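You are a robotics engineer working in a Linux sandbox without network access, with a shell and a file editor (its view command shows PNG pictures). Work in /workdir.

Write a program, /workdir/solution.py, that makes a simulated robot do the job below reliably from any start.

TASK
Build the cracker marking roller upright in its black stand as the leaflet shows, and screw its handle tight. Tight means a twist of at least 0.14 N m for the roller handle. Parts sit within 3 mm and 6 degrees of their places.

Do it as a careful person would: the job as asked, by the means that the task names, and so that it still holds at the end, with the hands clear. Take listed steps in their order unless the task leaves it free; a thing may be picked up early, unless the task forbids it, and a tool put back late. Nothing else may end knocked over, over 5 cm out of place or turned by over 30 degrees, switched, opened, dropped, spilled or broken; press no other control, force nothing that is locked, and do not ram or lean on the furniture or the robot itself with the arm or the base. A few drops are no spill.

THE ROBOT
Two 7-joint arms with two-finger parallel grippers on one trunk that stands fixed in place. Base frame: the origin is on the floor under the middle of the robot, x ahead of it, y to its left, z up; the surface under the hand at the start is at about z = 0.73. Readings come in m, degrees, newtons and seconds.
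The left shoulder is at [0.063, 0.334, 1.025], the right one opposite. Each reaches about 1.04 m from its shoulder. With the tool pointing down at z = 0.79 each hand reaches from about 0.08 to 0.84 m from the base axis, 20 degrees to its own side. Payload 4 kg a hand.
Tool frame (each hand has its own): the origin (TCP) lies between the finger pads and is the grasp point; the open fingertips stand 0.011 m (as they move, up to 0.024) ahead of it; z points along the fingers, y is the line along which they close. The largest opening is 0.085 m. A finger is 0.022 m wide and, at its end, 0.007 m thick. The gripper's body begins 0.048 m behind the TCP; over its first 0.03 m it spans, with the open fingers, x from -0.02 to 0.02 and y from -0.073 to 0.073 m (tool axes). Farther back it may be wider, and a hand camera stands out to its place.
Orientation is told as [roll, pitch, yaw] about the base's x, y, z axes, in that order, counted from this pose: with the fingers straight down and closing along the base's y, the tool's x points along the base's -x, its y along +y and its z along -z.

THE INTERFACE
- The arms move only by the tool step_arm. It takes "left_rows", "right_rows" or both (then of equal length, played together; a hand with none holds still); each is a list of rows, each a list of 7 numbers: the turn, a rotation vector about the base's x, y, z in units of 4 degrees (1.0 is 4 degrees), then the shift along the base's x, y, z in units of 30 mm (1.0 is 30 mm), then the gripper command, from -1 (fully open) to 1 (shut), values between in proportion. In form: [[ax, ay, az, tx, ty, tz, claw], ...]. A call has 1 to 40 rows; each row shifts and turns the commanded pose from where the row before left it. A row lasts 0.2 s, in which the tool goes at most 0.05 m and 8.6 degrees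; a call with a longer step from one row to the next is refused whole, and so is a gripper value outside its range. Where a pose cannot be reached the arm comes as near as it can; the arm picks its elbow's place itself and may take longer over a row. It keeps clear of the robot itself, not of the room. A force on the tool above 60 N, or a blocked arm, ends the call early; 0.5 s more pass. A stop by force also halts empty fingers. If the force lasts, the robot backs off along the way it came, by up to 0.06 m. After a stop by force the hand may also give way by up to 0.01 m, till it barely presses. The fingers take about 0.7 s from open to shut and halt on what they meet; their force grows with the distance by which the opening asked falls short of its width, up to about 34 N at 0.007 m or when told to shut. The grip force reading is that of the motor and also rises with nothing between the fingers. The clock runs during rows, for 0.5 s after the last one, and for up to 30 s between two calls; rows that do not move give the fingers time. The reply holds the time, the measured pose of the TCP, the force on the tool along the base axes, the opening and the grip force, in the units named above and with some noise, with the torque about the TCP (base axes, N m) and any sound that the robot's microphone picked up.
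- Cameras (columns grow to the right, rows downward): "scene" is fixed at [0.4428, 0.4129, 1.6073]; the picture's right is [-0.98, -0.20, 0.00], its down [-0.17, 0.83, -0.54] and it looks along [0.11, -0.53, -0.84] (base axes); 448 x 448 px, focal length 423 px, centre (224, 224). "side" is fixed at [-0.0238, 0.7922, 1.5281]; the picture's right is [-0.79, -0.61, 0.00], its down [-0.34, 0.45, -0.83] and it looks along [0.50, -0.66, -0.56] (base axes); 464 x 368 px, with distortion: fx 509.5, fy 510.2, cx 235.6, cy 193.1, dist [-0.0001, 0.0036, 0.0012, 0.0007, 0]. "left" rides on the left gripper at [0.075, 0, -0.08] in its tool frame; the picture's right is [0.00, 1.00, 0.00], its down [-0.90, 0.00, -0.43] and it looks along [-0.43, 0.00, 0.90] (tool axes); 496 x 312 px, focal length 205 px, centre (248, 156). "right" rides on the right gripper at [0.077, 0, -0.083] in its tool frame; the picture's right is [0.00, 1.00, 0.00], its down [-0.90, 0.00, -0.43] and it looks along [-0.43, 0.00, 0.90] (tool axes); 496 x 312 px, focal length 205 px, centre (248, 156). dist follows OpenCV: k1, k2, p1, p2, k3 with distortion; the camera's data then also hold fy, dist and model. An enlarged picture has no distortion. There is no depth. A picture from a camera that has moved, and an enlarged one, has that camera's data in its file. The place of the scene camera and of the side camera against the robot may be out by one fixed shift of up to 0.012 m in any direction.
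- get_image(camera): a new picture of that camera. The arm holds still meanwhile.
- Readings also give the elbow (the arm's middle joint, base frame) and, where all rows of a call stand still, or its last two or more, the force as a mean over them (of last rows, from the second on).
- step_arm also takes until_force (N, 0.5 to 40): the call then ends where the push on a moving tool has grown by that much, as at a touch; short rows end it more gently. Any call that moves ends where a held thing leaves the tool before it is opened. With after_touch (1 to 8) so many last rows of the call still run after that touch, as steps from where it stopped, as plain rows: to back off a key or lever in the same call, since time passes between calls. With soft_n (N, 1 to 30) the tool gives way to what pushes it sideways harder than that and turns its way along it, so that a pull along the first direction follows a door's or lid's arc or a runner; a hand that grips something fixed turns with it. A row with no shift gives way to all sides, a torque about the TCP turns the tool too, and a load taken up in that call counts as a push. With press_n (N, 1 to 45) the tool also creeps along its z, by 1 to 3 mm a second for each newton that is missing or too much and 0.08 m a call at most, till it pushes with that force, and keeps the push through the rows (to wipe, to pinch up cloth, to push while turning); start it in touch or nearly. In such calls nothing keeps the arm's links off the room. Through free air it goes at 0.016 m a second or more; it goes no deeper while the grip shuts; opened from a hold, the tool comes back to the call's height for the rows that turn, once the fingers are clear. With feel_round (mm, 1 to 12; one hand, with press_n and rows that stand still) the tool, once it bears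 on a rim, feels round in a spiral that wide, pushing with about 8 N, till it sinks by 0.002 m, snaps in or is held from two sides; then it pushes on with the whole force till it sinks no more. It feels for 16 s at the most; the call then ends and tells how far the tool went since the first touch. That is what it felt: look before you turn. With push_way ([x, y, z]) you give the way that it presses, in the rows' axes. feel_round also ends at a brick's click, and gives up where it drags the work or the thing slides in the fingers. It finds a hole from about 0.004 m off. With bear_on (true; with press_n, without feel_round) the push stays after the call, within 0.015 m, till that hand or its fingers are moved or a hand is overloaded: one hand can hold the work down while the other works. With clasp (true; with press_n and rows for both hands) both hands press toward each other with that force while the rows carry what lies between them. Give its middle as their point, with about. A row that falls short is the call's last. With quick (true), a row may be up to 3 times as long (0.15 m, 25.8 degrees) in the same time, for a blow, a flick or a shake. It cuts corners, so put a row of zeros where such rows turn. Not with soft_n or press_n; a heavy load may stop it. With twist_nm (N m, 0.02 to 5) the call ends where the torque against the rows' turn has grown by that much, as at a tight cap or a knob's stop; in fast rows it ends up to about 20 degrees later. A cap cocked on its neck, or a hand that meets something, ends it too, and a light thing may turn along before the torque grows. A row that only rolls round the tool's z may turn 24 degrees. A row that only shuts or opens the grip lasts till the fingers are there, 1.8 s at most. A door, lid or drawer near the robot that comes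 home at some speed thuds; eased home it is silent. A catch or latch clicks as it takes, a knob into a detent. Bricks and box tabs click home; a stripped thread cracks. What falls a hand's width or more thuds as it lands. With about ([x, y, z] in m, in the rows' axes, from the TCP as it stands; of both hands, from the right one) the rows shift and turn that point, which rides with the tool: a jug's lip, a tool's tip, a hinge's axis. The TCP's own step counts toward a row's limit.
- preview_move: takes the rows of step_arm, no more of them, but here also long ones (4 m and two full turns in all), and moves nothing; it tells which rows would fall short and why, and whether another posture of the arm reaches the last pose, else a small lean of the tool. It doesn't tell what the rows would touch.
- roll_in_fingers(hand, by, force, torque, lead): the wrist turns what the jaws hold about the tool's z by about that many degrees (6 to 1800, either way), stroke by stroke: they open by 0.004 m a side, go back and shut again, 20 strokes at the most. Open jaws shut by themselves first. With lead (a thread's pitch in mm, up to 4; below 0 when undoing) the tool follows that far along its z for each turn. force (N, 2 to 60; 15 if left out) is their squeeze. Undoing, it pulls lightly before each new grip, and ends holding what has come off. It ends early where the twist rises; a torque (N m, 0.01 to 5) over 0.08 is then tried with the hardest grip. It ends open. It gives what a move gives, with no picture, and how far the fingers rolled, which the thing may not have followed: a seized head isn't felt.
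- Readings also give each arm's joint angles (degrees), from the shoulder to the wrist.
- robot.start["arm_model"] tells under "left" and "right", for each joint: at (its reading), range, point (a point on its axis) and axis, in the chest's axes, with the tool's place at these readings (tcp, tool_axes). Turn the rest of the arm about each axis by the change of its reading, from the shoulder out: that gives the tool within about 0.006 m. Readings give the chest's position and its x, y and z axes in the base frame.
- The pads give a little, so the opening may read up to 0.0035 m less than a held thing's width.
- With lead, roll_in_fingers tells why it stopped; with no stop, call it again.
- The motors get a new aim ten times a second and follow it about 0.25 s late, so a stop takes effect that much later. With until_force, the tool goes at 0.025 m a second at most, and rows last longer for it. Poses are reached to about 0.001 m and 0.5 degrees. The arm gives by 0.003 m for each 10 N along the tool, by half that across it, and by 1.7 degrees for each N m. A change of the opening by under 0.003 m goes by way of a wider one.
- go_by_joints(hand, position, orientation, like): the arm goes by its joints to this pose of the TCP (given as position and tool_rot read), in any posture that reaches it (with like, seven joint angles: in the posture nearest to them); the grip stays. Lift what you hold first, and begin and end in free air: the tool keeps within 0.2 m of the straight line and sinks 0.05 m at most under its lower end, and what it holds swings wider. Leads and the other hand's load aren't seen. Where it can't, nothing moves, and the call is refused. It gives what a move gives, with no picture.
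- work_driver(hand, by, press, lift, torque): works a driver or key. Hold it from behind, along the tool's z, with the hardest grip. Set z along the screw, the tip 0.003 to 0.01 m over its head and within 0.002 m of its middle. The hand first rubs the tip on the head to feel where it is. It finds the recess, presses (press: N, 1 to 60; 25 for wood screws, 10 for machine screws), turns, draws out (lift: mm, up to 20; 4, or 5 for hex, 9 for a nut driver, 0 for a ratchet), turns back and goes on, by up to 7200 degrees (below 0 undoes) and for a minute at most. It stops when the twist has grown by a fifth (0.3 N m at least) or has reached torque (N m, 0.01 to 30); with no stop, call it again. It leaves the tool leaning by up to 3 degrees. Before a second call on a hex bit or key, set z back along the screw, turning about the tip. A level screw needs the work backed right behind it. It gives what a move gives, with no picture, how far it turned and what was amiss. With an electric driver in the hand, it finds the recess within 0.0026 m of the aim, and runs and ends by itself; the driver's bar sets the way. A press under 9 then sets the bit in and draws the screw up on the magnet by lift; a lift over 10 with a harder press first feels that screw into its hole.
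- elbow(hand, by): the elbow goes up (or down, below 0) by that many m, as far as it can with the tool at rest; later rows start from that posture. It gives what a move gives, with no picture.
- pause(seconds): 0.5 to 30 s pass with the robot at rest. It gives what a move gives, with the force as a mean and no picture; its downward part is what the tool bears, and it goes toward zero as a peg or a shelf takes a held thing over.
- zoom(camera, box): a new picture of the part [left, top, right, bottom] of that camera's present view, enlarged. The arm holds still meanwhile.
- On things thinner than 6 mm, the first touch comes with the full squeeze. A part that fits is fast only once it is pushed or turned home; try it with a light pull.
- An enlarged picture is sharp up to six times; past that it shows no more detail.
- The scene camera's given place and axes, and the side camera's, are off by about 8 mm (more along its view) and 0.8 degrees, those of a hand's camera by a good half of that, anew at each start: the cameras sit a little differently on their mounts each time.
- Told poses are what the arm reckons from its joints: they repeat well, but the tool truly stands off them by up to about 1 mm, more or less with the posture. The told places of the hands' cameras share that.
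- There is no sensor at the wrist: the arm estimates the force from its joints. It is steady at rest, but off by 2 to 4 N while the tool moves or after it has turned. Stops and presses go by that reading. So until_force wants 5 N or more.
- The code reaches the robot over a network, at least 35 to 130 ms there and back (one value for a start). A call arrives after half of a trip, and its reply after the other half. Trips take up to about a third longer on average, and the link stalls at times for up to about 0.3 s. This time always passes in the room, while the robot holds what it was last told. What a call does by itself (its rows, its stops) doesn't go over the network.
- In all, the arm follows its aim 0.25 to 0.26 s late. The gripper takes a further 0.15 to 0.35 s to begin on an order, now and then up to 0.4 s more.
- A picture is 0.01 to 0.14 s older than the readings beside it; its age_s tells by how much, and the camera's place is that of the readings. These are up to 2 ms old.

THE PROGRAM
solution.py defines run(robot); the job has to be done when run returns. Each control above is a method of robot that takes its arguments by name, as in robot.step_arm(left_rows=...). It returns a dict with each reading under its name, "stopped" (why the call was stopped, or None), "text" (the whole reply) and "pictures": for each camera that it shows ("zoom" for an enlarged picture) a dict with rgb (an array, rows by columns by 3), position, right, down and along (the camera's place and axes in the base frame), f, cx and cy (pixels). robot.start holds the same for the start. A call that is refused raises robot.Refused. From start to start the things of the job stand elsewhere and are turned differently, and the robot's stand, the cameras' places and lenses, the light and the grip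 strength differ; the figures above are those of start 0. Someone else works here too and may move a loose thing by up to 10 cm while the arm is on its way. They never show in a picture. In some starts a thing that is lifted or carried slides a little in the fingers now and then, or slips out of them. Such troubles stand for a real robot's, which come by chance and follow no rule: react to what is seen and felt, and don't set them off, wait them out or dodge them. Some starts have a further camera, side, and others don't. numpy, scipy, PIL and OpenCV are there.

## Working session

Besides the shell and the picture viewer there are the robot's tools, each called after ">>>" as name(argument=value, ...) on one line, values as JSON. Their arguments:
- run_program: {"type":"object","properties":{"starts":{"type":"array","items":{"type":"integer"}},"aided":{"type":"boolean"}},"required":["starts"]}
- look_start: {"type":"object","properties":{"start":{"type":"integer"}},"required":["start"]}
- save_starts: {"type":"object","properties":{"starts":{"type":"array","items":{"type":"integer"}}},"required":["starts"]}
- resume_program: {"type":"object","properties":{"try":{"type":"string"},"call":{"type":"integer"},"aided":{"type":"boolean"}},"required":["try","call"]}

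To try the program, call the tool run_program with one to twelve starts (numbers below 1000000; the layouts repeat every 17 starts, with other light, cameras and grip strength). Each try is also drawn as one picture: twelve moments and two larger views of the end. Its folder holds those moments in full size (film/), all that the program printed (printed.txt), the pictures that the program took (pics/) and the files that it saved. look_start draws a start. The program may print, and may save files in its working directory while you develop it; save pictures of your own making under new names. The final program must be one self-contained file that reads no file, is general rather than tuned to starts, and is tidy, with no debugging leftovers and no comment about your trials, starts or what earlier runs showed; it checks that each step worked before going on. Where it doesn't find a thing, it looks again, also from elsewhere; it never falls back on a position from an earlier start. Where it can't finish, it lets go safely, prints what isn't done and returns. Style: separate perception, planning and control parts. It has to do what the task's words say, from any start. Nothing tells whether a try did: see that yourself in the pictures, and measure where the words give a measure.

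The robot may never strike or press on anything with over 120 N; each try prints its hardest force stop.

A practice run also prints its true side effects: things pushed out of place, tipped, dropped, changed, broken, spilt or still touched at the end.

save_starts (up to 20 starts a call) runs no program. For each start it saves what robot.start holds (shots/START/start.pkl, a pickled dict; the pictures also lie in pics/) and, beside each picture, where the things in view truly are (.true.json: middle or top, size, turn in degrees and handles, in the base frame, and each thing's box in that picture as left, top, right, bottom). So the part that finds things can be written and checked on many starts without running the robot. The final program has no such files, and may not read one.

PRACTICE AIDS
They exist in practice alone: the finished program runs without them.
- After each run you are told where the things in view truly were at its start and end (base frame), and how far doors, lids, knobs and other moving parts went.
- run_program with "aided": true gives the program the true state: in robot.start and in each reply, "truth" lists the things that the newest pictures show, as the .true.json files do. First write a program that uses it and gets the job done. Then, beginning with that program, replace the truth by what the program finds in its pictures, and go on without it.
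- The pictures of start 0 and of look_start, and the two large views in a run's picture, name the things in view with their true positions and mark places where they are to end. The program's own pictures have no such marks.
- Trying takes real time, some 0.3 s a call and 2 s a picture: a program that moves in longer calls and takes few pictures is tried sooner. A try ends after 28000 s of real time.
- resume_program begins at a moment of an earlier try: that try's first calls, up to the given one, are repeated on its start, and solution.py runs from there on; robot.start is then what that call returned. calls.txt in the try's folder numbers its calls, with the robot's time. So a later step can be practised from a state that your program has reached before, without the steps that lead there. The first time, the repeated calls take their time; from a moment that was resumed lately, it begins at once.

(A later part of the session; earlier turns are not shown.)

```bash
cd /workdir && cat src/40_job.py
```

```text
# ======================================================================================
# The job
# ======================================================================================

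class Builder:
    """Takes the leaflet's steps in their order, and looks or feels whether each one worked."""

    ATTEMPTS = 7
    CARRYING = 0.6    # the cost of a radian of the way with a part in the hand
    PADS_BOX, SURVEY_BOX = (0.26, 0.56, 0.74, 0.93), (1 / 6, 0, 5 / 6, 2 / 3)    # shares of the view
    SOFT_GRIP = grip_width("handle") - 0.0025
    TIGHT = 0.24    # N m as felt; well over the 0.14 asked for, since the reading wavers

    def __init__(self, robot):
        self.robot, self.scene = robot, Scene()
        self.planner = Planner(robot.start, self.scene)
        readings = dict(robot.start)
        self.hands = {name: Hand(robot, name, readings) for name in HANDS}
        self.parking = {}    # the posture in which each arm waits

    # ---- Getting about ----

    @property
    def postures(self):
        return {name: hand.joints for name, hand in self.hands.items()}

    @property
    def holder(self):
        return next((hand for hand in self.hands.values() if hand.held is not None), None)

    def rank(self, hand, strokes, opening, without=None, load=None, effort=None):
        """The strokes that a hand can make while the other arm is parked, best first."""
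        postures = {**self.postures, **self.parking, hand.name: hand.joints}
        effort = (0.15 if hand.held is None else self.CARRYING) if effort is None else effort
        return self.planner.rank(hand.name, strokes, postures, opening, table_obstacles(self.scene, without),
                                 load, effort)

    def follow_route(self, hand, strokes):
        """Go to the beginning of the best stroke to which there is a free route; gives that stroke."""
        arm = self.planner.arms[hand.name]
        for stroke in strokes[:4]:
            route = self.planner.route(hand.name, stroke.joints, self.postures, hand.opening, hand.load)
            if route is not None:
                for posture in route:
                    for leg in self.planner.legs(hand.name, hand.joints, posture):
                        hand.go_by_joints(arm.pose(leg), leg)
                hand.reach(stroke.poses[0])
                return stroke
        raise Trouble(f"there is no free way for the {hand.name} arm")

    def park(self, hand):
        if hand.name not in self.parking or np.abs(hand.joints - self.parking[hand.name]).max() > 5 * DEG:
            strokes = self.planner.rank(hand.name, parking_strokes(hand.name), self.postures, hand.opening,
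                                        table_obstacles(self.scene), hand.load)
            self.follow_route(hand, strokes)
            self.parking[hand.name] = hand.joints

    def travel(self, hand, strokes):
        """Park the other arm, then go to the beginning of the best stroke; gives that stroke."""
        for other in self.hands.values():
            if other is not hand:
                self.park(other)
        return self.follow_route(hand, strokes)

    def go_and_view(self, hand, target, sight, yaws, leans, play):
        strokes = view_strokes(target, sight, hand.camera, yaws, leans, play)
        self.travel(hand, self.rank(hand, strokes, hand.opening, load=hand.load))

    # ---- Looking ----

    def board_from_afar(self):
        """Roughly where the board's middle is, by the fixed camera; else a place ahead of the robot."""
        height, width, _ = self.robot.start["pictures"]["scene"]["rgb"].shape
        raw = self.robot.zoom(camera="scene", box=[0, 0, width, height])["pictures"]["zoom"]
        board = find_board([Picture(raw, Camera(raw, Pose(np.zeros(3))), np.zeros(3))])
        return AHEAD if board is None else board.pose.p

    def look_over_board(self, middle):
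        """Two pictures, turned against each other, from each hand over its half; also of its pads."""
        views, pads = {name: [] for name in HANDS}, {name: [] for name in HANDS}
        for (name, hand), side in zip(self.hands.items(), (1, -1)):
            size = np.tile(hand.camera.size, 2)
            for shift, yaws in (((0.035, side * 0.2, 0), (180, 168, 192)),
                                ((0.01, side * 0.19, 0), 180 + side * np.array([90, -90, 65, -65]))):
                self.go_and_view(hand, middle + shift, (0, -0.1, 0.44), yaws, (25, 18), 0.03)
                if self.scene.board is None:
                    pads[name].append(hand.look(size * self.PADS_BOX, past_hand=False))
                views[name].append(hand.look(size * self.SURVEY_BOX))
        return views, pads

    def calibrate_cameras(self, views, pads):
        """Find the board, and with its help where the hands' cameras truly sit."""
        pictures = sum(views.values(), [])
        for name, hand in self.hands.items():
            if not calibrate(hand.camera, pads[name], hand.opening):
                raise Trouble(f"the {name} camera does not show its pads")
        for _ in range(2):
            board = find_board(pictures)
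            if board is None:
                raise Trouble("the board is not to be seen")
            for name, hand in self.hands.items():
                calibrate(hand.camera, pads[name], hand.opening, board, views[name])
        self.scene.board = find_board(pictures)

    def survey(self):
        """Find the stand and the loose parts; look again from elsewhere while some are missing."""
        wanted = STEPS[len(self.scene.mounted) + (self.holder is not None):]
        for again in range(3):
            first = self.scene.board is None
            middle = self.board_from_afar() if first else self.scene.board.pose.p
            stray = self.planner.random.uniform(-0.05, 0.05, 3) * (1, 1, 0.5) * (again > 0)
            views, pads = self.look_over_board(middle + stray)
            if first:
                self.calibrate_cameras(views, pads)
            read_survey(self.scene, sum(views.values(), []), wanted)
            if len(self.scene.loose) == len(wanted):
                break

    def update(self, thing, seen):
        self.scene.loose[self.scene.loose.index(thing)] = seen
        return seen

    def look_closely(self, hand, thing):
        """The loose part as the hand above it sees it."""
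        picture = hand.look_at(thing.pose.p, 0.08 if thing.kind == "axle" else 0.055)
        seen = see_again(thing, picture, self.scene)
        if seen is None:
            raise Trouble(f"the {thing.kind} is no longer where it was")
        if seen.kind == "handle" and (not seen.hole_known or abs(seen.pose.axis[2]) > 0.7):
            seen = with_hole_found(seen, picture)
        return self.update(thing, seen)

    def find_hole(self, handle):
        """Look at an end of the lying handle to tell which one has the hole."""
        bearing = np.degrees(np.arctan2(handle.pose.axis[1], handle.pose.axis[0]))
        yaws = bearing + np.array([0, 180, 25, -25, 205, 155])
        options = []
        for hand in self.hands.values():
            strokes = view_strokes(handle.pose.p, (0, 0, 0.21), hand.camera, yaws, (-20, -10, 65), 0.015)
            options += self.rank(hand, strokes, hand.opening)[:4]
        hand, strokes = self.best_hand(options, "see the handle's end")
        self.travel(hand, strokes)
        return self.look_closely(hand, handle)

    def look_into_hand(self, hand):
        part = hand.held
        places = hand.pose.apply(part.pose.apply(np.outer((0, 0.05 * (part.kind == "axle")), EZ)))
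        seen = see_held(part, hand.look_at(places, np.hypot(*part.half[1:]) + 0.012, past_load=False))
        if seen is None:
            raise Trouble(f"the {part.kind} is not to be seen between the fingers")
        hand.held = seen

    def look_at_seat(self, hand):
        """Look at the stand and the rod's tip; gives whether they are where they were."""
        scene = self.scene
        top = scene.on_rod(ROD_LENGTH) if scene.mounted else scene.stand.pose.p
        if see_seat(scene, hand.look_at([scene.stand.pose.p, top], (0.085, 0.015))):
            return True
        stand = find_stand(scene, [hand.look((0, 0, *hand.camera.size))])
        if stand is None:
            raise Trouble("the stand is no longer where it was")
        scene.place_stand(stand)
        return False

    def confirm(self, hand, kind, place):
        """Make sure by sight that the newest part is in its place, if need be from other sides."""
        for yaws in (None, (180, 150, 210, 120, 240), (90, 270, 60, 300, 135, 225)):
            if yaws is not None:
                self.go_and_view(hand, place, (0, 0, 0.26), yaws, (55, -5), 0.02)
            if is_in_place(kind, Pose(place, self.scene.axle.R), hand.look_at(place, 0.05)):
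                return
        raise Trouble(f"the {kind} is not to be seen in its place")

    # ---- Choosing ----

    def best_hand(self, options, purpose):
        """The hand with the best of these ranked strokes, and its own strokes."""
        if not options:
            raise Trouble(f"neither hand can {purpose}")
        options = sorted(options, key=lambda stroke: stroke.cost)
        return self.hands[options[0].hand], [stroke for stroke in options if stroke.hand == options[0].hand]

    def rank_mounts(self, hand, kind, hold, effort=None):
        return self.rank(hand, mount_strokes(kind, hold, self.scene), open_width(kind), effort=effort)

    def rank_set_downs(self, hand, kind, hold, spots, without=None, effort=None):
        strokes = set_down_strokes(kind, hold, spots, self.scene)
        return self.rank(hand, strokes, open_width(kind), without, thing_balls(kind, hold), effort)

    def rank_grasps(self, things, leans, onward):
        """Grasps of any of these parts after which the hand can go on, as {stroke: part}.

        onward(hand, lean) lists the strokes with which it can, and their cost is added in.
        """
        grasps = {}
        for hand in self.hands.values():
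            following = {lean: onward(hand, lean) for lean in leans}
            costs = {lean: leans[lean] for lean in leans if following[lean]}
            for thing in things:
                strokes = grasp_strokes(thing, costs, self.scene)
                for stroke in self.rank(hand, strokes, open_width(thing.kind), thing):
                    stroke.cost += min(then.cost + self.CARRYING * joint_way(stroke.joints, then.joints)
                                       for then in following[stroke.lean][:60])
                    grasps[stroke] = thing
        return grasps

    def grasps_to_mount(self, things):
        kind = things[0].kind
        return self.rank_grasps(things, MOUNT_LEANS[kind], lambda hand, lean: self.rank_mounts(
            hand, kind, hand_on_part(kind, lean * DEG).inverse(), effort=0))

    def grasps_to_set_down(self, thing, spots):
        strokes = grasp_strokes(thing, dict.fromkeys(CARRY_LEANS[thing.kind], 0), self.scene)
        holds = {stroke.lean: stroke.hold for stroke in strokes}
        return self.rank_grasps([thing], dict.fromkeys(holds, 0), lambda hand, lean: self.rank_set_downs(
            hand, thing.kind, holds[lean], spots, thing, effort=0))

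    # ---- Handling ----

    def pick_up(self, grasps):
        """Lift a part by the best of these grasps; gives the hand, or None if it has to be planned anew."""
        hand, strokes = self.best_hand(list(grasps), "grasp the part")
        kind = grasps[strokes[0]].kind
        hand.set_opening(open_width(kind))
        planned = self.travel(hand, strokes)
        before = grasps[planned]
        thing = self.look_closely(hand, before)
        stroke = min(grasp_strokes(thing, {planned.lean: 0}, self.scene), default=None,
                     key=lambda stroke: stroke.poses[0].gap(hand.pose)[1])
        if stroke is None or stroke.poses[0].gap(hand.pose)[1] > 20 * DEG or not is_free(stroke, thing, self.scene):
            return None
        hover, grasp = stroke.poses
        hand.reach(hover, within=0.001)
        try:
            if hand.feel(grasp) > 0.003:
                raise Trouble(f"the fingers met something on their way down to the {kind}")
            hand.grip(replace(thing, pose=stroke.hold))
            self.scene.loose.remove(thing)
        except Trouble:
            hand.set_opening(open_width(kind))
            raise
        finally:
            hand.move(hover)
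        self.look_into_hand(hand)
        return hand

    def set_down(self, hand, spots=None):
        kind = hand.held.kind
        spots = spots or free_spots(self.scene)
        stroke = self.travel(hand, self.rank_set_downs(hand, kind, hand.held.pose, spots))
        hover, down = stroke.poses
        hand.feel(down.shifted(-0.004 * EZ))
        self.scene.loose.append(replace(hand.held, pose=hand.pose @ hand.held.pose))
        hand.set_opening(open_width(kind))
        hand.reach(hover)

    def move_aside(self, things):
        """Bring the first of these parts that can be grasped to a roomy spot."""
        for thing in things:
            spots = free_spots(self.scene)
            grasps = self.grasps_to_set_down(thing, spots)
            if grasps:
                hand = self.pick_up(grasps)
                if hand is not None:
                    self.set_down(hand, spots)
                return
        raise Trouble(f"neither hand can grasp the {things[0].kind}")

    def fetch(self, kind):
        """Take a part in such a way that it can be mounted, moving it or its neighbours first if need be."""
        for _ in range(6):
            things = [thing for thing in self.scene.loose if thing.kind == kind]
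            if not things:
                raise Trouble(f"no {kind} is to be seen")
            if kind == "handle" and not things[0].hole_known and abs(things[0].pose.axis[2]) < 0.7:
                things = [self.find_hole(things[0])]
            grasps = self.grasps_to_mount(things)
            if grasps:
                hand = self.pick_up(grasps)
                if hand is not None:
                    return hand
            else:
                near = sorted(self.scene.loose, key=lambda other: other.pose.gap(things[0].pose)[0])
                self.move_aside(things + [other for other in near[1:3] if other not in things])
        raise Trouble(f"the {kind} could not be taken so that it can be mounted")

    def lower_into_place(self, hand):
        """Lower the held part into the socket or down the rod; gives whether it went in."""
        kind, scene = hand.held.kind, self.scene
        meets, home = seat_of(kind, scene)

        def tool(place):
            return tool_for(kind, hand.held.pose, place, hand.pose.R, scene)

        hand.reach(tool(meets + 0.015 * EZ))
        self.look_into_hand(hand)
        hand.reach(tool(meets + 0.015 * EZ))
        above = tool(meets + 0.005 * EZ)
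        hand.reach(above, 0.03, within=0.0004)
        beyond = -0.001 if kind in DISCS else 0.002
        try:
            if hand.feel(tool(home - beyond * EZ)) - beyond < (0.004 if kind == "handle" else 0.007):
                return True
        except Trouble:
            if hand.held is not None:
                raise
            return True
        hand.reach(above.shifted(0.012 * EZ), 0.04)
        return False

    def offer(self, hand):
        """Bring the held part down to its seat; if it does not go in, look anew from another side."""
        kind, tried = hand.held.kind, []
        for _ in range(4):
            strokes = self.rank_mounts(hand, kind, hand.held.pose)
            if not strokes:
                break
            strokes.sort(key=lambda stroke: sum(stroke.poses[0].gap(pose)[1] < 25 * DEG for pose in tried))
            tried.append(self.travel(hand, strokes).poses[0])
            if self.look_at_seat(hand) and self.lower_into_place(hand):
                return
        self.set_down(hand)
        raise Trouble(f"the {kind} did not go in as it was held")

    def felt_twist(self, hand):
        """The twist that the gripped handle bears: how much torque goes when the fingers open."""
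        gripped = hand.torque_at_rest()
        hand.set_opening(open_width("handle"))
        return gripped - hand.torque_at_rest()

    def screw_tight(self, hand):
        """Turn the handle, which rests on the thread, in half turns until it is tight; gives the twist."""
        middle = self.scene.on_rod(ROD_LENGTH)
        start, turned, step = hand.pose.shifted(0.001 * EZ), 0, 30 * DEG
        hand.held = None

        def tool(angle):
            sunk = THREAD_PITCH * min(turned / (2 * np.pi), HANDLE_TURNS)
            return start.turned(turn(-angle * EZ), middle).shifted(-sunk * EZ)

        while turned < (HANDLE_TURNS + 3) * 2 * np.pi:
            hand.set_opening(self.SOFT_GRIP)
            slack, angle = hand.opening, 0
            while angle < SCREW_STROKE - 3 * DEG:
                stopped = hand.move(tool(min(angle + step, SCREW_STROKE)), twist_nm=0.2)
                now = -turn_between(tool(angle).R, hand.pose.R)[2]
                angle, turned = angle + now, turned + max(now, 1 * DEG)
                if stopped or hand.opening > slack + 0.0007:
                    twist = self.felt_twist(hand)
                    if twist > self.TIGHT:
                        return twist
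                    hand.set_opening(self.SOFT_GRIP)
            hand.set_opening(open_width("handle"))
            hand.move(tool(SCREW_STROKE / 2), settle=0)
            hand.move(tool(0))
        raise Trouble("the handle turns without getting tight")

    def mount(self, kind):
        hand = self.holder or self.fetch(kind)
        self.offer(hand)
        _, place = seat_of(kind, self.scene)
        self.scene.mounted.append(kind)
        try:
            try:
                if kind == "handle":
                    print(f"The handle bears a twist of {self.screw_tight(hand):.2f} N m.")
                    place = place - HANDLE_TURNS * THREAD_PITCH * EZ
            finally:
                hand.set_opening(open_width(kind))
                hand.reach(hand.pose.shifted(-WITHDRAW * hand.pose.axis))
            self.confirm(hand, kind, place)
        except Trouble:
            self.scene.mounted.pop()
            raise

    def build(self):
        """Mount the parts in their order; after a trouble, look over everything and try again."""
        attempts, is_current = 0, False
        while len(self.scene.mounted) < len(STEPS):
            kind = STEPS[len(self.scene.mounted)]
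            try:
                if not is_current:
                    self.survey()
                self.mount(kind)
                attempts, is_current = 0, True
                print(f"Step {len(self.scene.mounted)}: the {kind} is in place.")
            except Trouble as trouble:
                attempts, is_current = attempts + 1, False
                print(f"With the {kind}: {trouble}.")
                if attempts == self.ATTEMPTS:
                    return

    def finish(self):
        """Put down whatever is held and take both hands clear."""
        for hand in sorted(self.hands.values(), key=lambda hand: hand.held is None):
            try:
                if hand.held is not None:
                    self.set_down(hand)
                self.park(hand)
            except Trouble as trouble:
                print(f"While clearing the {hand.name} hand: {trouble}.")


def run(robot):
    builder = Builder(robot)
    builder.build()
    builder.finish()
    missing = STEPS[len(builder.scene.mounted):]
    print(f"Not done; still to be mounted: {', '.join(missing)}." if missing else "The roller is built.")
```

```bash
cd /workdir && cat src/20_plan.py src/21_strokes.py
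```

```text
# ======================================================================================
# Planning
# ======================================================================================

class ArmModel:
    """Kinematics of one arm, for many postures at once."""

    def __init__(self, start, hand):
        model = start["arm_model"][hand]
        chest = Pose(np.array(start["chest position"]), np.array(start["chest axes"]).T)
        self.reference = np.radians(model["at"])
        self.low, self.high = np.radians(model["range"]).T
        self.points = chest.apply(model["point"])
        self.axes = unit(np.array(model["axis"]) @ chest.R.T)
        tool_axes = Rotation.from_matrix(chest.R @ np.array(model["tool_axes"]).T).as_matrix()
        self.tool = Pose(chest.apply(model["tcp"]), tool_axes)

    def forward(self, joints):
        """The TCP's places and orientations, and each joint's point and axis."""
        joints = np.atleast_2d(joints)
        R, shift = np.tile(np.eye(3), (len(joints), 1, 1)), np.zeros((len(joints), 3))
        points, axes = [], []
        for point, axis, angle in zip(self.points, self.axes, (joints - self.reference).T):
            points.append(R @ point + shift)
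            axes.append(R @ axis)
            R = R @ turn(angle[:, None] * axis)
            shift = points[-1] - R @ point
        return R @ self.tool.p + shift, R @ self.tool.R, np.stack(points, 1), np.stack(axes, 1)

    def pose(self, joints):
        p, R, _, _ = self.forward(joints)
        return Pose(p[0], R[0])

    def solve(self, p, R, joints, rounds):
        """Least-motion steps toward the poses, as the robot takes them; also what is left over."""
        lever = 0.3
        for _ in range(rounds):
            now_p, now_R, points, axes = self.forward(joints)
            error = np.hstack([p - now_p, lever * turn_between(now_R, R)])
            rows = np.concatenate([np.cross(axes, now_p[:, None] - points), lever * axes], 2)
            normal = rows.transpose(0, 2, 1) @ rows + 1e-4 * np.eye(6)
            step = (rows @ np.linalg.solve(normal, error[..., None]))[..., 0]
            step /= np.maximum(1, np.abs(step).max(1, keepdims=True) / 0.4)
            joints = np.clip(joints + step, self.low, self.high)
        return joints, np.linalg.norm(error, axis=1)

    def limit_margin(self, joints):
        return np.minimum(joints - self.low, self.high - joints).min(-1)


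def joint_way(start, goal):
    """How far apart postures are; the last joint, which only turns the hand, counts for less."""
    return np.linalg.norm((start - goal) * (1, 1, 1, 1, 1, 1, 0.4), axis=-1)


def hand_balls(opening):
    """Balls (x, y, z, radius) in the tool frame that fill the gripper, its camera and the wrist."""
    side, tip = opening / 2, fingertip_reach(opening)
    finger = [(x, side + 0.0035, tip - back, 0.0035)
              for x in (-0.0075, 0, 0.0075) for back in (0.0035, 0.011, 0.019, 0.027, 0.034)]
    finger += [(x, side + 0.008, tip - back, 0.006)
               for x in (-0.004, 0.004) for back in (0.012, 0.022, 0.032)]
    finger += [(0, side + 0.010, tip - 0.046, 0.014), (0, side + 0.022, tip - 0.052, 0.013),
               (0, side / 2 + 0.042, tip / 2 - 0.064, 0.015), (0, 0.060, -0.078, 0.016),
               (0.008, side / 2 + 0.010, tip / 2 - 0.062, 0.012),
               (-0.008, side / 2 + 0.010, tip / 2 - 0.062, 0.012),
               (0, 0.010, -0.066, 0.020), (0, 0.026, -0.088, 0.022),
               (-0.044, 0.008, -0.092, 0.014), (-0.044, 0.008, -0.112, 0.014),
               (0.058, 0.020, -0.172, 0.032)]
    middle = [(0, 0, -0.125, 0.040), (0, 0, -0.165, 0.050), (0, 0, -0.21, 0.052),
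              (0, 0, -0.26, 0.056), (0.052, 0, -0.110, 0.012), (0.082, 0, -0.099, 0.023)]
    return np.vstack([finger, np.array(finger) * [1, -1, 1, 1], middle])


def thing_balls(kind, pose):
    """Balls that fill a part at this pose."""
    radius, _, half_length = HALF_SIZE[kind]
    if kind in DISCS:
        angles = np.linspace(0, 2 * np.pi, 10, endpoint=False)
        ring = radius - half_length
        balls = [(ring * np.cos(a), ring * np.sin(a), 0, half_length) for a in angles]
    else:
        balls = [(0, 0, z, 0.015) for z in np.linspace(-0.018, 0.018, 4)]
    if kind == "axle":
        balls += [(0, 0, half_length + z, 0.007) for z in np.linspace(0.01, ROD_LENGTH, 12)]
    balls = np.array(balls)
    return np.c_[pose.apply(balls[:, :3]), balls[:, 3]]


def place_balls(balls, p, R):
    """Tool-frame balls at many tool poses: an array of poses by balls by 4."""
    centres = balls[:, :3] @ R.transpose(0, 2, 1) + p[:, None]
    return np.concatenate([centres, np.broadcast_to(balls[:, 3:], (len(p), len(balls), 1))], 2)


class Obstacles:
    """Boxes and cylinders, with the distance of balls from the nearest of them."""

    def __init__(self):
        self.solids = []

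    def add(self, pose, half, is_round=False):
        self.solids.append((pose, np.asarray(half, float), is_round))

    def add_between(self, low, high):
        self.add(Pose((np.array(low) + high) / 2), (np.array(high) - low) / 2)

    def add_thing(self, thing):
        self.add(thing.pose, thing.half, thing.kind in DISCS)
        if thing.kind == "axle":
            middle = thing.pose @ Pose((thing.half[2] + ROD_LENGTH / 2) * EZ)
            self.add(middle, (ROD_RADIUS, ROD_RADIUS, ROD_LENGTH / 2), True)

    def clearance(self, balls):
        nearest = np.full(balls.shape[:-1], 1.0)
        for pose, half, is_round in self.solids:
            local = np.abs(pose.local(balls[..., :3]))
            if is_round:
                over = np.stack([np.hypot(local[..., 0], local[..., 1]) - half[0],
                                 local[..., 2] - half[2]], -1)
            else:
                over = local - half
            distance = np.linalg.norm(np.maximum(over, 0), axis=-1) + np.minimum(over.max(-1), 0)
            nearest = np.minimum(nearest, distance)
        return (nearest - balls[..., 3]).min(-1)


def room_obstacles(scene):
    """The fixed furniture, placed by the board that lies on it, and the robot's own frame."""
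    room = Obstacles()
    if scene.board is None:
        room.add_between((-1, -2, 0), (2, 2, 0.88))
        room.add_between((0.66, -2, 0), (2, 2, 1.0))
        nearest_x, farthest_x, y = 0.36, 0.60, -0.05
    else:
        nearest_x = farthest_x = scene.board.pose.p[0]
        y = scene.board.pose.p[1] + 0.01
    room.add_between((-1, -2, 1.25), (farthest_x - 0.05, y - 0.43, 2))     # shelf on the right
    room.add_between((-1, -2, 1.07), (farthest_x - 0.15, y - 0.54, 1.3))   # its brackets
    room.add_between((-1, -2, 0), (2, y - 0.64, 2))                        # wall on the right
    room.add_between((nearest_x + 0.35, -2, 1.43), (2, 2, 2))              # shelves ahead
    room.add_between((nearest_x + 0.57, -2, 0), (2, 2, 2))                 # wall ahead
    room.add_between((-0.3, -0.5, 0), (0.17, 0.5, 0.75))                   # the arms' plinth
    room.add_between((-0.2, -0.06, 0), (0.0, 0.06, 2))                     # the mast
    room.add_between((-0.2, -0.16, 1.55), (0.08, 0.16, 2))                 # the head
    return room


def table_obstacles(scene, without=None):
    """Everything that stands or lies on the table."""
    things = Obstacles()
    for thing in scene.loose:
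        if thing is not without:
            things.add_thing(thing)
    if scene.leaflet is not None:
        slant = LEAFLET_HEIGHT / np.cos(LEAFLET_LEAN)
        face = scene.leaflet @ Pose(np.zeros(3), turn(LEAFLET_LEAN * EY))
        things.add(face @ Pose(np.array([0.05, 0, slant / 2])),
                   (0.05, LEAFLET_WIDTH / 2 + 0.015, slant / 2 + 0.005))
    elif scene.board is not None:
        things.add_between((scene.board.pose.p[0] + 0.22, -2, 0), (2, 2, TABLE_Z + LEAFLET_HEIGHT))
    if scene.stand is not None:
        things.add_thing(scene.stand)
    if scene.mounted:
        shoulder = Pose(scene.on_rod(0), scene.axle.R)
        radius = HALF_SIZE["guide ring" if scene.stack_height else "long spacer"][0]
        things.add(shoulder, (ROD_RADIUS, ROD_RADIUS, ROD_LENGTH + 0.002), True)
        things.add(shoulder.shifted(-0.02 * EZ), (radius, radius, 0.02 + scene.stack_height), True)
    if "handle" in scene.mounted:
        things.add(Pose(scene.on_rod(ROD_LENGTH)), (0.017, 0.017, 0.05), True)
    return things


def surface_obstacles(scene):
    surfaces = Obstacles()
    surfaces.add_between((-1, -2, 0), (2, 2, TABLE_Z))
    if scene.board is not None:
        surfaces.add_thing(scene.board)
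    return surfaces


@dataclass(eq=False)
class Stroke:
    """Straight moves of one hand: a route by the joints ends at the first of the poses."""
    poses: list
    cost: float = 0.0
    hold: Pose = None    # the part's pose in the tool frame, where the stroke grasps one
    lean: int = None     # of the hand against that part's axis, in degrees
    joints: np.ndarray = None
    hand: str = None

    def samples(self, count=4):
        poses = [self.poses[0]]
        for start, end in zip(self.poses, self.poses[1:]):
            poses += [start.toward(end, (k + 1) / count) for k in range(count)]
        return np.array([pose.p for pose in poses]), np.array([pose.R for pose in poses])


class Planner:
    """Chooses postures for strokes and finds routes between postures that touch nothing."""

    ARM_MARGIN = 0.015
    ROUTE_MARGIN = 0.012
    STROKE_MARGIN = 0.003

    def __init__(self, start, scene):
        self.arms = {hand: ArmModel(start, hand) for hand in HANDS}
        self.scene = scene
        self.random = np.random.default_rng(0)

    def _link_balls(self, points):
        shoulder, elbow, wrist = points[:, 1], points[:, 3], points[:, 5]
        centres = [shoulder + share * (elbow - shoulder) for share in (0.3, 0.5, 0.7, 0.85, 1)]
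        centres += [elbow + share * (wrist - elbow) for share in (0.2, 0.4, 0.6, 0.8, 1)]
        return np.concatenate([np.stack(centres, 1), np.full((len(points), 10, 1), 0.064)], 2)

    def _other_arm(self, hand, postures):
        other = HANDS[1 - HANDS.index(hand)]
        p, R, points, _ = self.arms[other].forward(postures[other])
        hand_part = np.array([(0.02, 0, z, 0.085) for z in (-0.04, -0.12, -0.2)])
        return np.vstack([self._link_balls(points)[0], place_balls(hand_part, p, R)[0]])

    def _arm_clearance(self, hand, joints, postures):
        """Distance of the links from the room, the table's things, the other arm and the base."""
        arm = self.arms[hand]
        p, R, points, _ = arm.forward(joints)
        links = self._link_balls(points)
        hand_part = place_balls(np.array([(0.02, 0, z, 0.08) for z in (-0.04, -0.12, -0.2)]), p, R)
        solids = Obstacles()
        solids.solids = table_obstacles(self.scene).solids + surface_obstacles(self.scene).solids
        room = room_obstacles(self.scene)
        own_base = Obstacles()
        own_base.add(Pose(arm.points[0]), (0.07, 0.07, 0.19), True)
        outer = np.concatenate([links[:, 6:], hand_part], 1)
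        whole = np.concatenate([links, hand_part], 1)
        other = self._other_arm(hand, postures)
        between = (np.linalg.norm(whole[:, :, None, :3] - other[:, :3], axis=-1)
                   - whole[:, :, None, 3] - other[:, 3]).min((1, 2))
        return np.minimum.reduce([solids.clearance(links), room.clearance(links), between - 0.01,
                                  room.clearance(place_balls(hand_balls(0.06), p, R)),
                                  own_base.clearance(outer)])

    def _seeds(self, hand, p, R):
        """Rough elbow-up postures for each pose: several elbow swings, each with either wrist flip."""
        arm = self.arms[hand]
        reach = p - 0.31 * R[:, :, 2] - arm.points[1]
        sense = np.sign(arm.axes[0][2])
        bearing = np.arctan2(reach[:, 1], reach[:, 0])
        seeds = []
        for elbow_swing in (-0.9, -0.45, 0, 0.45, 0.9):
            for roll, bend in ((0, 1.0), (1.5, 1.0), (-1.5, 1.0), (0, -0.7)):
                joints = np.tile([0, 0.7, elbow_swing, 1.5, roll, bend, 0], (len(p), 1))
                joints[:, 0] = sense * bearing + 0.6 * elbow_swing
                _, seed_R, _, axes = arm.forward(joints)
                twist = np.einsum("ni,ni->n", turn_between(seed_R, R), axes[:, 6])
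                joints[:, 6] = np.clip(twist, -2.8, 2.8)
                seeds.append(joints)
        return np.stack(seeds, 1)

    def rank(self, hand, strokes, postures, opening, things, load=None, effort=0.2, limit=120):
        """The strokes that this hand can make, best first, with each posture to begin them in.

        effort is the cost of a radian of the way there.
        """
        arm = self.arms[hand]
        if not strokes:
            return []
        p, R = (np.array(part) for part in zip(*(stroke.samples() for stroke in strokes)))
        steps = p.shape[1]
        balls = hand_balls(opening) if load is None else np.vstack([hand_balls(opening), load])
        gaps = things.clearance(place_balls(balls, p.reshape(-1, 3), R.reshape(-1, 3, 3)))
        gaps = gaps.reshape(-1, steps).min(1)
        wrist_reach = np.linalg.norm(p - 0.31 * R[..., 2] - arm.points[1], axis=-1)
        costs = np.array([stroke.cost for stroke in strokes]) + 60 * np.maximum(0, 0.02 - gaps)
        usable = np.flatnonzero((gaps > self.STROKE_MARGIN) & (wrist_reach.max(1) < 0.735)
                                & (wrist_reach.min(1) > 0.25))
        usable = usable[np.argsort(costs[usable], kind="stable")][:limit]
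        if not len(usable):
            return []

        seeds = self._seeds(hand, p[usable, 0], R[usable, 0])
        seeds = np.concatenate([seeds, np.tile(postures[hand], (len(usable), 1, 1))], 1)
        index = np.repeat(usable, seeds.shape[1])
        first, error = arm.solve(p[index, 0], R[index, 0], seeds.reshape(-1, 7), 25)
        sane = (error < 1e-3) & (first[:, 1] > -0.2) & (np.abs(first[:, [0, 2]]).max(1) < 2.0)
        index, first = index[sane], first[sane]
        joints, extra = first, np.zeros(len(first))
        for step in range(steps):
            if not len(index):
                return []
            moved, error = arm.solve(p[index, step], R[index, step], joints, 5)
            margin = arm.limit_margin(moved)
            room = self._arm_clearance(hand, moved, postures)
            extra = np.maximum(extra, 4 * np.maximum(0, 25 * DEG - margin)
                               + 12 * np.maximum(0, 0.06 - room)
                               + 1.5 * np.maximum(0, 0.4 - np.abs(moved[:, 5]))
                               + 0.4 * np.maximum(0, np.abs(moved[:, 6]) - 100 * DEG))
            good = ((error < 1e-3) & (margin > 5 * DEG) & (room > self.ARM_MARGIN)
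                    & (np.abs(moved - joints).max(1) < 0.6))
            index, first, joints, extra = index[good], first[good], moved[good], extra[good]
        total = (costs[index] + extra + effort * joint_way(first, postures[hand])
                 + 0.15 * np.abs(first[:, 2]) + 0.1 * np.abs(first[:, 4]))
        ranked = {}
        for k in np.argsort(total):
            stroke = replace(strokes[index[k]], cost=total[k], joints=first[k], hand=hand)
            ranked.setdefault((index[k], *np.round(first[k, [2, 4, 6]] / 1.2)), stroke)
        return list(ranked.values())

    def route(self, hand, goal, postures, opening, load=None):
        """Postures to pass on the way to the goal, each reached straight by the joints, or None."""
        arm, start = self.arms[hand], postures[hand]
        balls = hand_balls(opening) if load is None else np.vstack([hand_balls(opening), load])
        things = table_obstacles(self.scene)
        things.solids += surface_obstacles(self.scene).solids

        def spare(joints):
            p, R, _, _ = arm.forward(joints)
            return np.minimum(things.clearance(place_balls(balls, p, R)) - self.ROUTE_MARGIN,
                              self._arm_clearance(hand, joints, postures) - self.ARM_MARGIN)

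        ends = np.array([start, goal])
        allowed = np.minimum(spare(ends), 0) - 1e-4

        def is_clear(a, b):
            joints = np.linspace(a, b, 3 + int(np.abs(b - a).max() / 0.025))
            from_ends = np.abs(joints[:, None] - ends).max(-1)
            needed = (allowed + 0.08 * from_ends).min(1).clip(None, 0.015)
            return bool(np.all(spare(joints) >= needed))

        if is_clear(start, goal):
            return [goal]
        raised = [self._raised(hand, joints) for joints in ends]
        for between in ([raised[0]], [raised[1]], raised):
            path = [start, *between, goal]
            if all(is_clear(a, b) for a, b in zip(path, path[1:])):
                return path[1:]
        return self._search(arm, start, goal, raised, spare, is_clear)

    def _raised(self, hand, joints):
        pose = self.arms[hand].pose(joints)
        high = np.r_[pose.p[:2], max(pose.p[2] + 0.04, 1.03)]
        return self.arms[hand].solve(high[None], pose.R[None], joints[None], 12)[0][0]

    def _search(self, arm, start, goal, raised, spare, is_clear):
        """Grow a tree of free straight moves from each end until they can be joined."""
        shares = self.random.uniform(0, 1, (400, 1))
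        samples = raised[0] + shares * (raised[1] - raised[0]) + self.random.normal(0, 0.35, (400, 7))
        samples = samples[(arm.limit_margin(samples) > 8 * DEG) & (spare(samples) > 0.02)]
        length = np.abs(samples - start).max(1) + np.abs(samples - goal).max(1)
        trees = [[start]], [[goal]]
        for joints in [*raised, *samples[np.argsort(length)][:50]]:
            branches = []
            for tree in trees:
                near = sorted(tree, key=lambda path: (len(path), np.abs(path[-1] - joints).max()))
                branches.append(next((path for path in near[:4] if is_clear(path[-1], joints)), None))
            if all(branch is not None for branch in branches):
                return [*branches[0][1:], joints, *branches[1][::-1]]
            for tree, branch in zip(trees, branches):
                if branch is not None:
                    tree.append([*branch, joints])
        return None

    def legs(self, hand, start, goal):
        """Split a straight joint move into legs along which the tool itself goes nearly straight."""
        p = self.arms[hand].forward(np.linspace(start, goal, 15))[0]
        along = unit(p[-1] - p[0])
        bulge = np.linalg.norm(np.cross(p - p[0], along), axis=1).max()
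        sag = min(p[0, 2], p[-1, 2]) - p[:, 2].min()
        if bulge < 0.12 and sag < 0.03:
            return [goal]
        middle = (start + goal) / 2
        return self.legs(hand, start, middle) + self.legs(hand, middle, goal)


# How far the hand may lean against a part's axis: when the part is to be mounted from that
# hold (with each lean's cost), and when it is only to be set down elsewhere.
MOUNT_LEANS = {"axle": {70: 0, 62: 0.1, 78: 0.2}, "handle": {0: 0},
               **dict.fromkeys(DISCS, {10: 0, 20: 0, 30: 0, 42: 0.1, 50: 0.2, 56: 0.3})}
CARRY_LEANS = {"axle": (90, 70, 110, -90, -70, -110, 50, 130),
               "handle": (0, 180, *range(-135, -29, 15), *range(30, 136, 15)),
               **dict.fromkeys(DISCS, (0, 20, -20, 40, -40, 60, 80))}
HOVER = 0.06          # above a grasp, where the hand takes a close look
PAD_CLEARANCE = 0.0012


def pad_outline(width, opening):
    """Points round the ends of both pads, shut on this width and open, in the tool frame."""
    tip = fingertip_reach(width)
    outline = [(x, 0) for x in np.linspace(-1, 1, 7)] + [(x, back) for x in (-1, 1) for back in (0.005, 0.01, 0.02)]
    return np.array([(x * PAD_HALF_WIDTH, side * y, tip - back) for x, back in outline for side in (-1, 1)
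                     for y in (width / 2, opening / 2 + PAD_THICKNESS)])


def hand_on_part(kind, lean):
    """The tool's pose in the frame of a part that it holds with this lean against the part's axis."""
    R, tip = hand_rotation(0, lean), fingertip_reach(grip_width(kind))
    if kind not in DISCS:
        height, depth = (0.019, 0.007) if kind == "axle" else (0.03 * np.cos(lean) ** 3 * 0.6, 0.009)
        depth += 0.004 * (kind == "handle") * np.cos(lean) ** 8
        return Pose(height * EZ - R @ ((tip - depth) * EZ), R)
    # The pads' lowest corner stays just above the disc's underside, and their cut with the
    # disc's middle plane is centred on its axis.
    bite, slope = min(HALF_SIZE[kind][2] - 0.0015, 0.008), max(np.tan(abs(lean)), 1e-3)
    near, far = -bite * slope, min(bite / slope, 2 * PAD_HALF_WIDTH / np.cos(lean) - bite * slope)
    side = 1 if lean >= 0 else -1
    corner = np.array([side * (near + far) / 2, 0, -bite])
    return Pose(corner - R @ (-side * PAD_HALF_WIDTH, 0, tip), R)


def body_clears(obstacles, pose, opening):
    """Whether the hand behind its pads keeps off these obstacles."""
    balls = hand_balls(opening)
    balls = balls[balls[:, 2] < fingertip_reach(opening) - 0.04]
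    return obstacles.clearance(np.c_[pose.apply(balls[:, :3]), balls[:, 3]]) > 0.005


def grasp_strokes(thing, leans, scene):
    """Ways down onto a part; leans maps each lean in degrees to its cost."""
    kind, surfaces, itself = thing.kind, surface_obstacles(scene), Obstacles()
    opening = open_width(kind)
    itself.add_thing(thing)
    if kind in DISCS:
        frames = [Pose(thing.pose.p, swing(EZ, side * thing.pose.axis)) for side in (1, -1)
                  if side * thing.pose.axis[2] > -0.3]
        downhill = np.arctan2(thing.pose.axis[1], thing.pose.axis[0]) if thing.tilt > 5 * DEG else 0
        yaws = downhill + np.arange(0, 360, 15) * DEG
        lifts = np.arange(0, 0.0021 if kind == "marking wheel" else 0.0036, 0.0005)
    else:
        frames, yaws, lifts = [thing.pose], np.arange(4) * 90 * DEG, np.arange(0, 0.0061, 0.0005)
    outline, strokes = pad_outline(grip_width(kind), opening), []
    for frame, yaw, lean in product(frames, yaws, leans):
        part = frame @ upright((0, 0, 0), yaw)
        grasp = part @ hand_on_part(kind, lean * DEG)
        askew = abs(grasp.R[2, 1])
        if askew > 0.35 or grasp.axis[2] > -0.35:
            continue
        points = np.pad(grasp.apply(outline) + lifts[:, None, None] * EZ, ((0, 0), (0, 0), (0, 1)))
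        enough = lifts[surfaces.clearance(points) > PAD_CLEARANCE]
        if len(enough) and body_clears(surfaces, grasp, opening) and body_clears(itself, grasp, opening):
            grasp = grasp.shifted(enough[0] * EZ)
            cost = leans[lean] + 250 * enough[0] + 3 * askew
            strokes.append(Stroke([grasp.shifted(HOVER * EZ), grasp], cost, grasp.inverse() @ part, lean))
    return strokes


def is_free(stroke, thing, scene):
    """Whether the open hand keeps off all other things on this way down to a part."""
    balls = place_balls(hand_balls(open_width(thing.kind)), *stroke.samples())
    return table_obstacles(scene, thing).clearance(balls).min() > 0.0015


def seat_of(kind, scene):
    """Where a part's middle is when it meets the rod's tip or the socket's rim, and when it is down."""
    half = HALF_SIZE[kind][2]
    if kind == "axle":
        return scene.axle.p + SOCKET_DEPTH * EZ, scene.axle.p
    below = ROD_LENGTH - HANDLE_LEAD_IN if kind == "handle" else scene.stack_height
    return scene.on_rod(ROD_LENGTH + half), scene.on_rod(below + half)


def tool_for(kind, hold, place, near, scene):
    """The tool's pose, turned least from orientation near, that sets the held part upright at a place."""
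    R = swing(near @ hold.axis, EZ) @ near
    if kind == "axle":
        across = scene.stand.pose.R.T @ R @ hold.R[:, 0]
        R = turn(-((np.arctan2(across[1], across[0]) + np.pi / 4) % (np.pi / 2) - np.pi / 4) * EZ) @ R
    return Pose(place - R @ hold.p, R)


def backward(pose):
    """The level direction from a hand's camera toward its fingers' other side."""
    return -unit(np.cross(pose.R[:, 1], EZ)) * np.sign(np.cross(pose.R[:, 1], EZ) @ (pose.R[:, 0] + 0.5 * pose.axis))


def mount_strokes(kind, hold, scene):
    """Ways to mount a held part: a view of its seat, the way down, and the way back."""
    meets, home = seat_of(kind, scene)
    strokes = []
    for yaw in np.arange(0, 360, 90 if kind == "axle" else 15) * DEG:
        near = scene.stand.pose.R @ turn(yaw * EZ) @ hold.R.T
        above = tool_for(kind, hold, meets + 0.015 * EZ, near, scene)
        down = tool_for(kind, hold, home + 0.008 * EZ, near, scene)
        back = {"axle": 0.08, "handle": 0.045}.get(kind, 0.07)
        poses = [above.shifted(back * backward(above) + 0.005 * EZ), above, down]
        if kind == "handle":
            poses += [down.turned(turn(-share * SCREW_STROKE * EZ), home) for share in (0.5, 1)]
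        else:
            poses += [down.shifted(-WITHDRAW * down.axis)]
        strokes.append(Stroke(poses, 0, hold))
    return strokes


def free_spots(scene):
    """A few roomy places on the board, near where both hands work with ease."""
    spots = scene.board.pose.apply(shift_grid((0.1, 0.3, 0), 0.02) + 0.012 * EZ)
    room = table_obstacles(scene).clearance(np.pad(spots, ((0, 0), (0, 1)))[:, None])
    costs = np.linalg.norm((spots - AHEAD)[:, :2], axis=1) + 4 * np.maximum(0, 0.09 - room)
    chosen = []
    for k in np.argsort(costs):
        if room[k] > 0.04 and all(np.linalg.norm(spots[k] - other) > 0.07 for other in chosen):
            chosen.append(spots[k])
    return chosen[:3]


def set_down_strokes(kind, hold, spots, scene):
    """Ways to set a held part down: discs flat, the axle lying, the handle standing if it can."""
    lying = [turn(90 * DEG * EY) @ turn(roll * DEG * EZ) for roll in range(0, 360, 90)]
    stances = [(np.eye(3), 0)] * (kind != "axle") + [(R, 3) for R in lying if kind not in DISCS]
    stances += [(turn(np.pi * EX), 0)] * (kind in DISCS)
    surfaces, strokes = surface_obstacles(scene), []
    for (rank, spot), (stance, cost) in product(enumerate(spots), stances):
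        down = scene.settled(kind, Pose(spot, stance)) @ hold.inverse()
        if down.axis[2] > -0.3 or not body_clears(surfaces, down, open_width(kind)):
            continue
        for yaw in np.arange(0, 360, 20) * DEG:
            turned = down.turned(turn(yaw * EZ), spot)
            top_turned_away = max(0.0, (turned @ hold).axis[0] + 0.7) * (kind == "handle" and cost > 0)
            strokes.append(Stroke([turned.shifted(HOVER * EZ), turned], cost + 0.4 * rank + top_turned_away, hold))
    return strokes


def view_strokes(target, sight, camera, yaws, leans, play=0.03):
    """Poses in which the target lies at about sight in the camera's frame; angles in degrees.

    The earlier yaws and leans are the better ones.
    """
    strokes = []
    for shift, (y, yaw), (k, lean) in product(shift_grid((play,) * 3, play), enumerate(yaws), enumerate(leans)):
        R = hand_rotation(yaw * DEG, lean * DEG)
        cost = 0.35 * np.abs(shift).sum() / play + 0.15 * y + 0.25 * k
        strokes.append(Stroke([Pose(target + shift - R @ camera.mount.apply(sight), R)], cost))
    return strokes


def parking_strokes(hand):
    """Poses at the hand's own side of the table, out of the other arm's way."""
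    side = 1 if hand == "left" else -1
    return [Stroke([Pose(np.array([x, side * y, 1.0]), hand_rotation(yaw * DEG, lean * DEG))], x - 6 * y)
            for x, y, yaw, lean in product((0.34, 0.42, 0.5), (0.36, 0.43, 0.5), (150, 180, 210), (0, 20, 40))]
```

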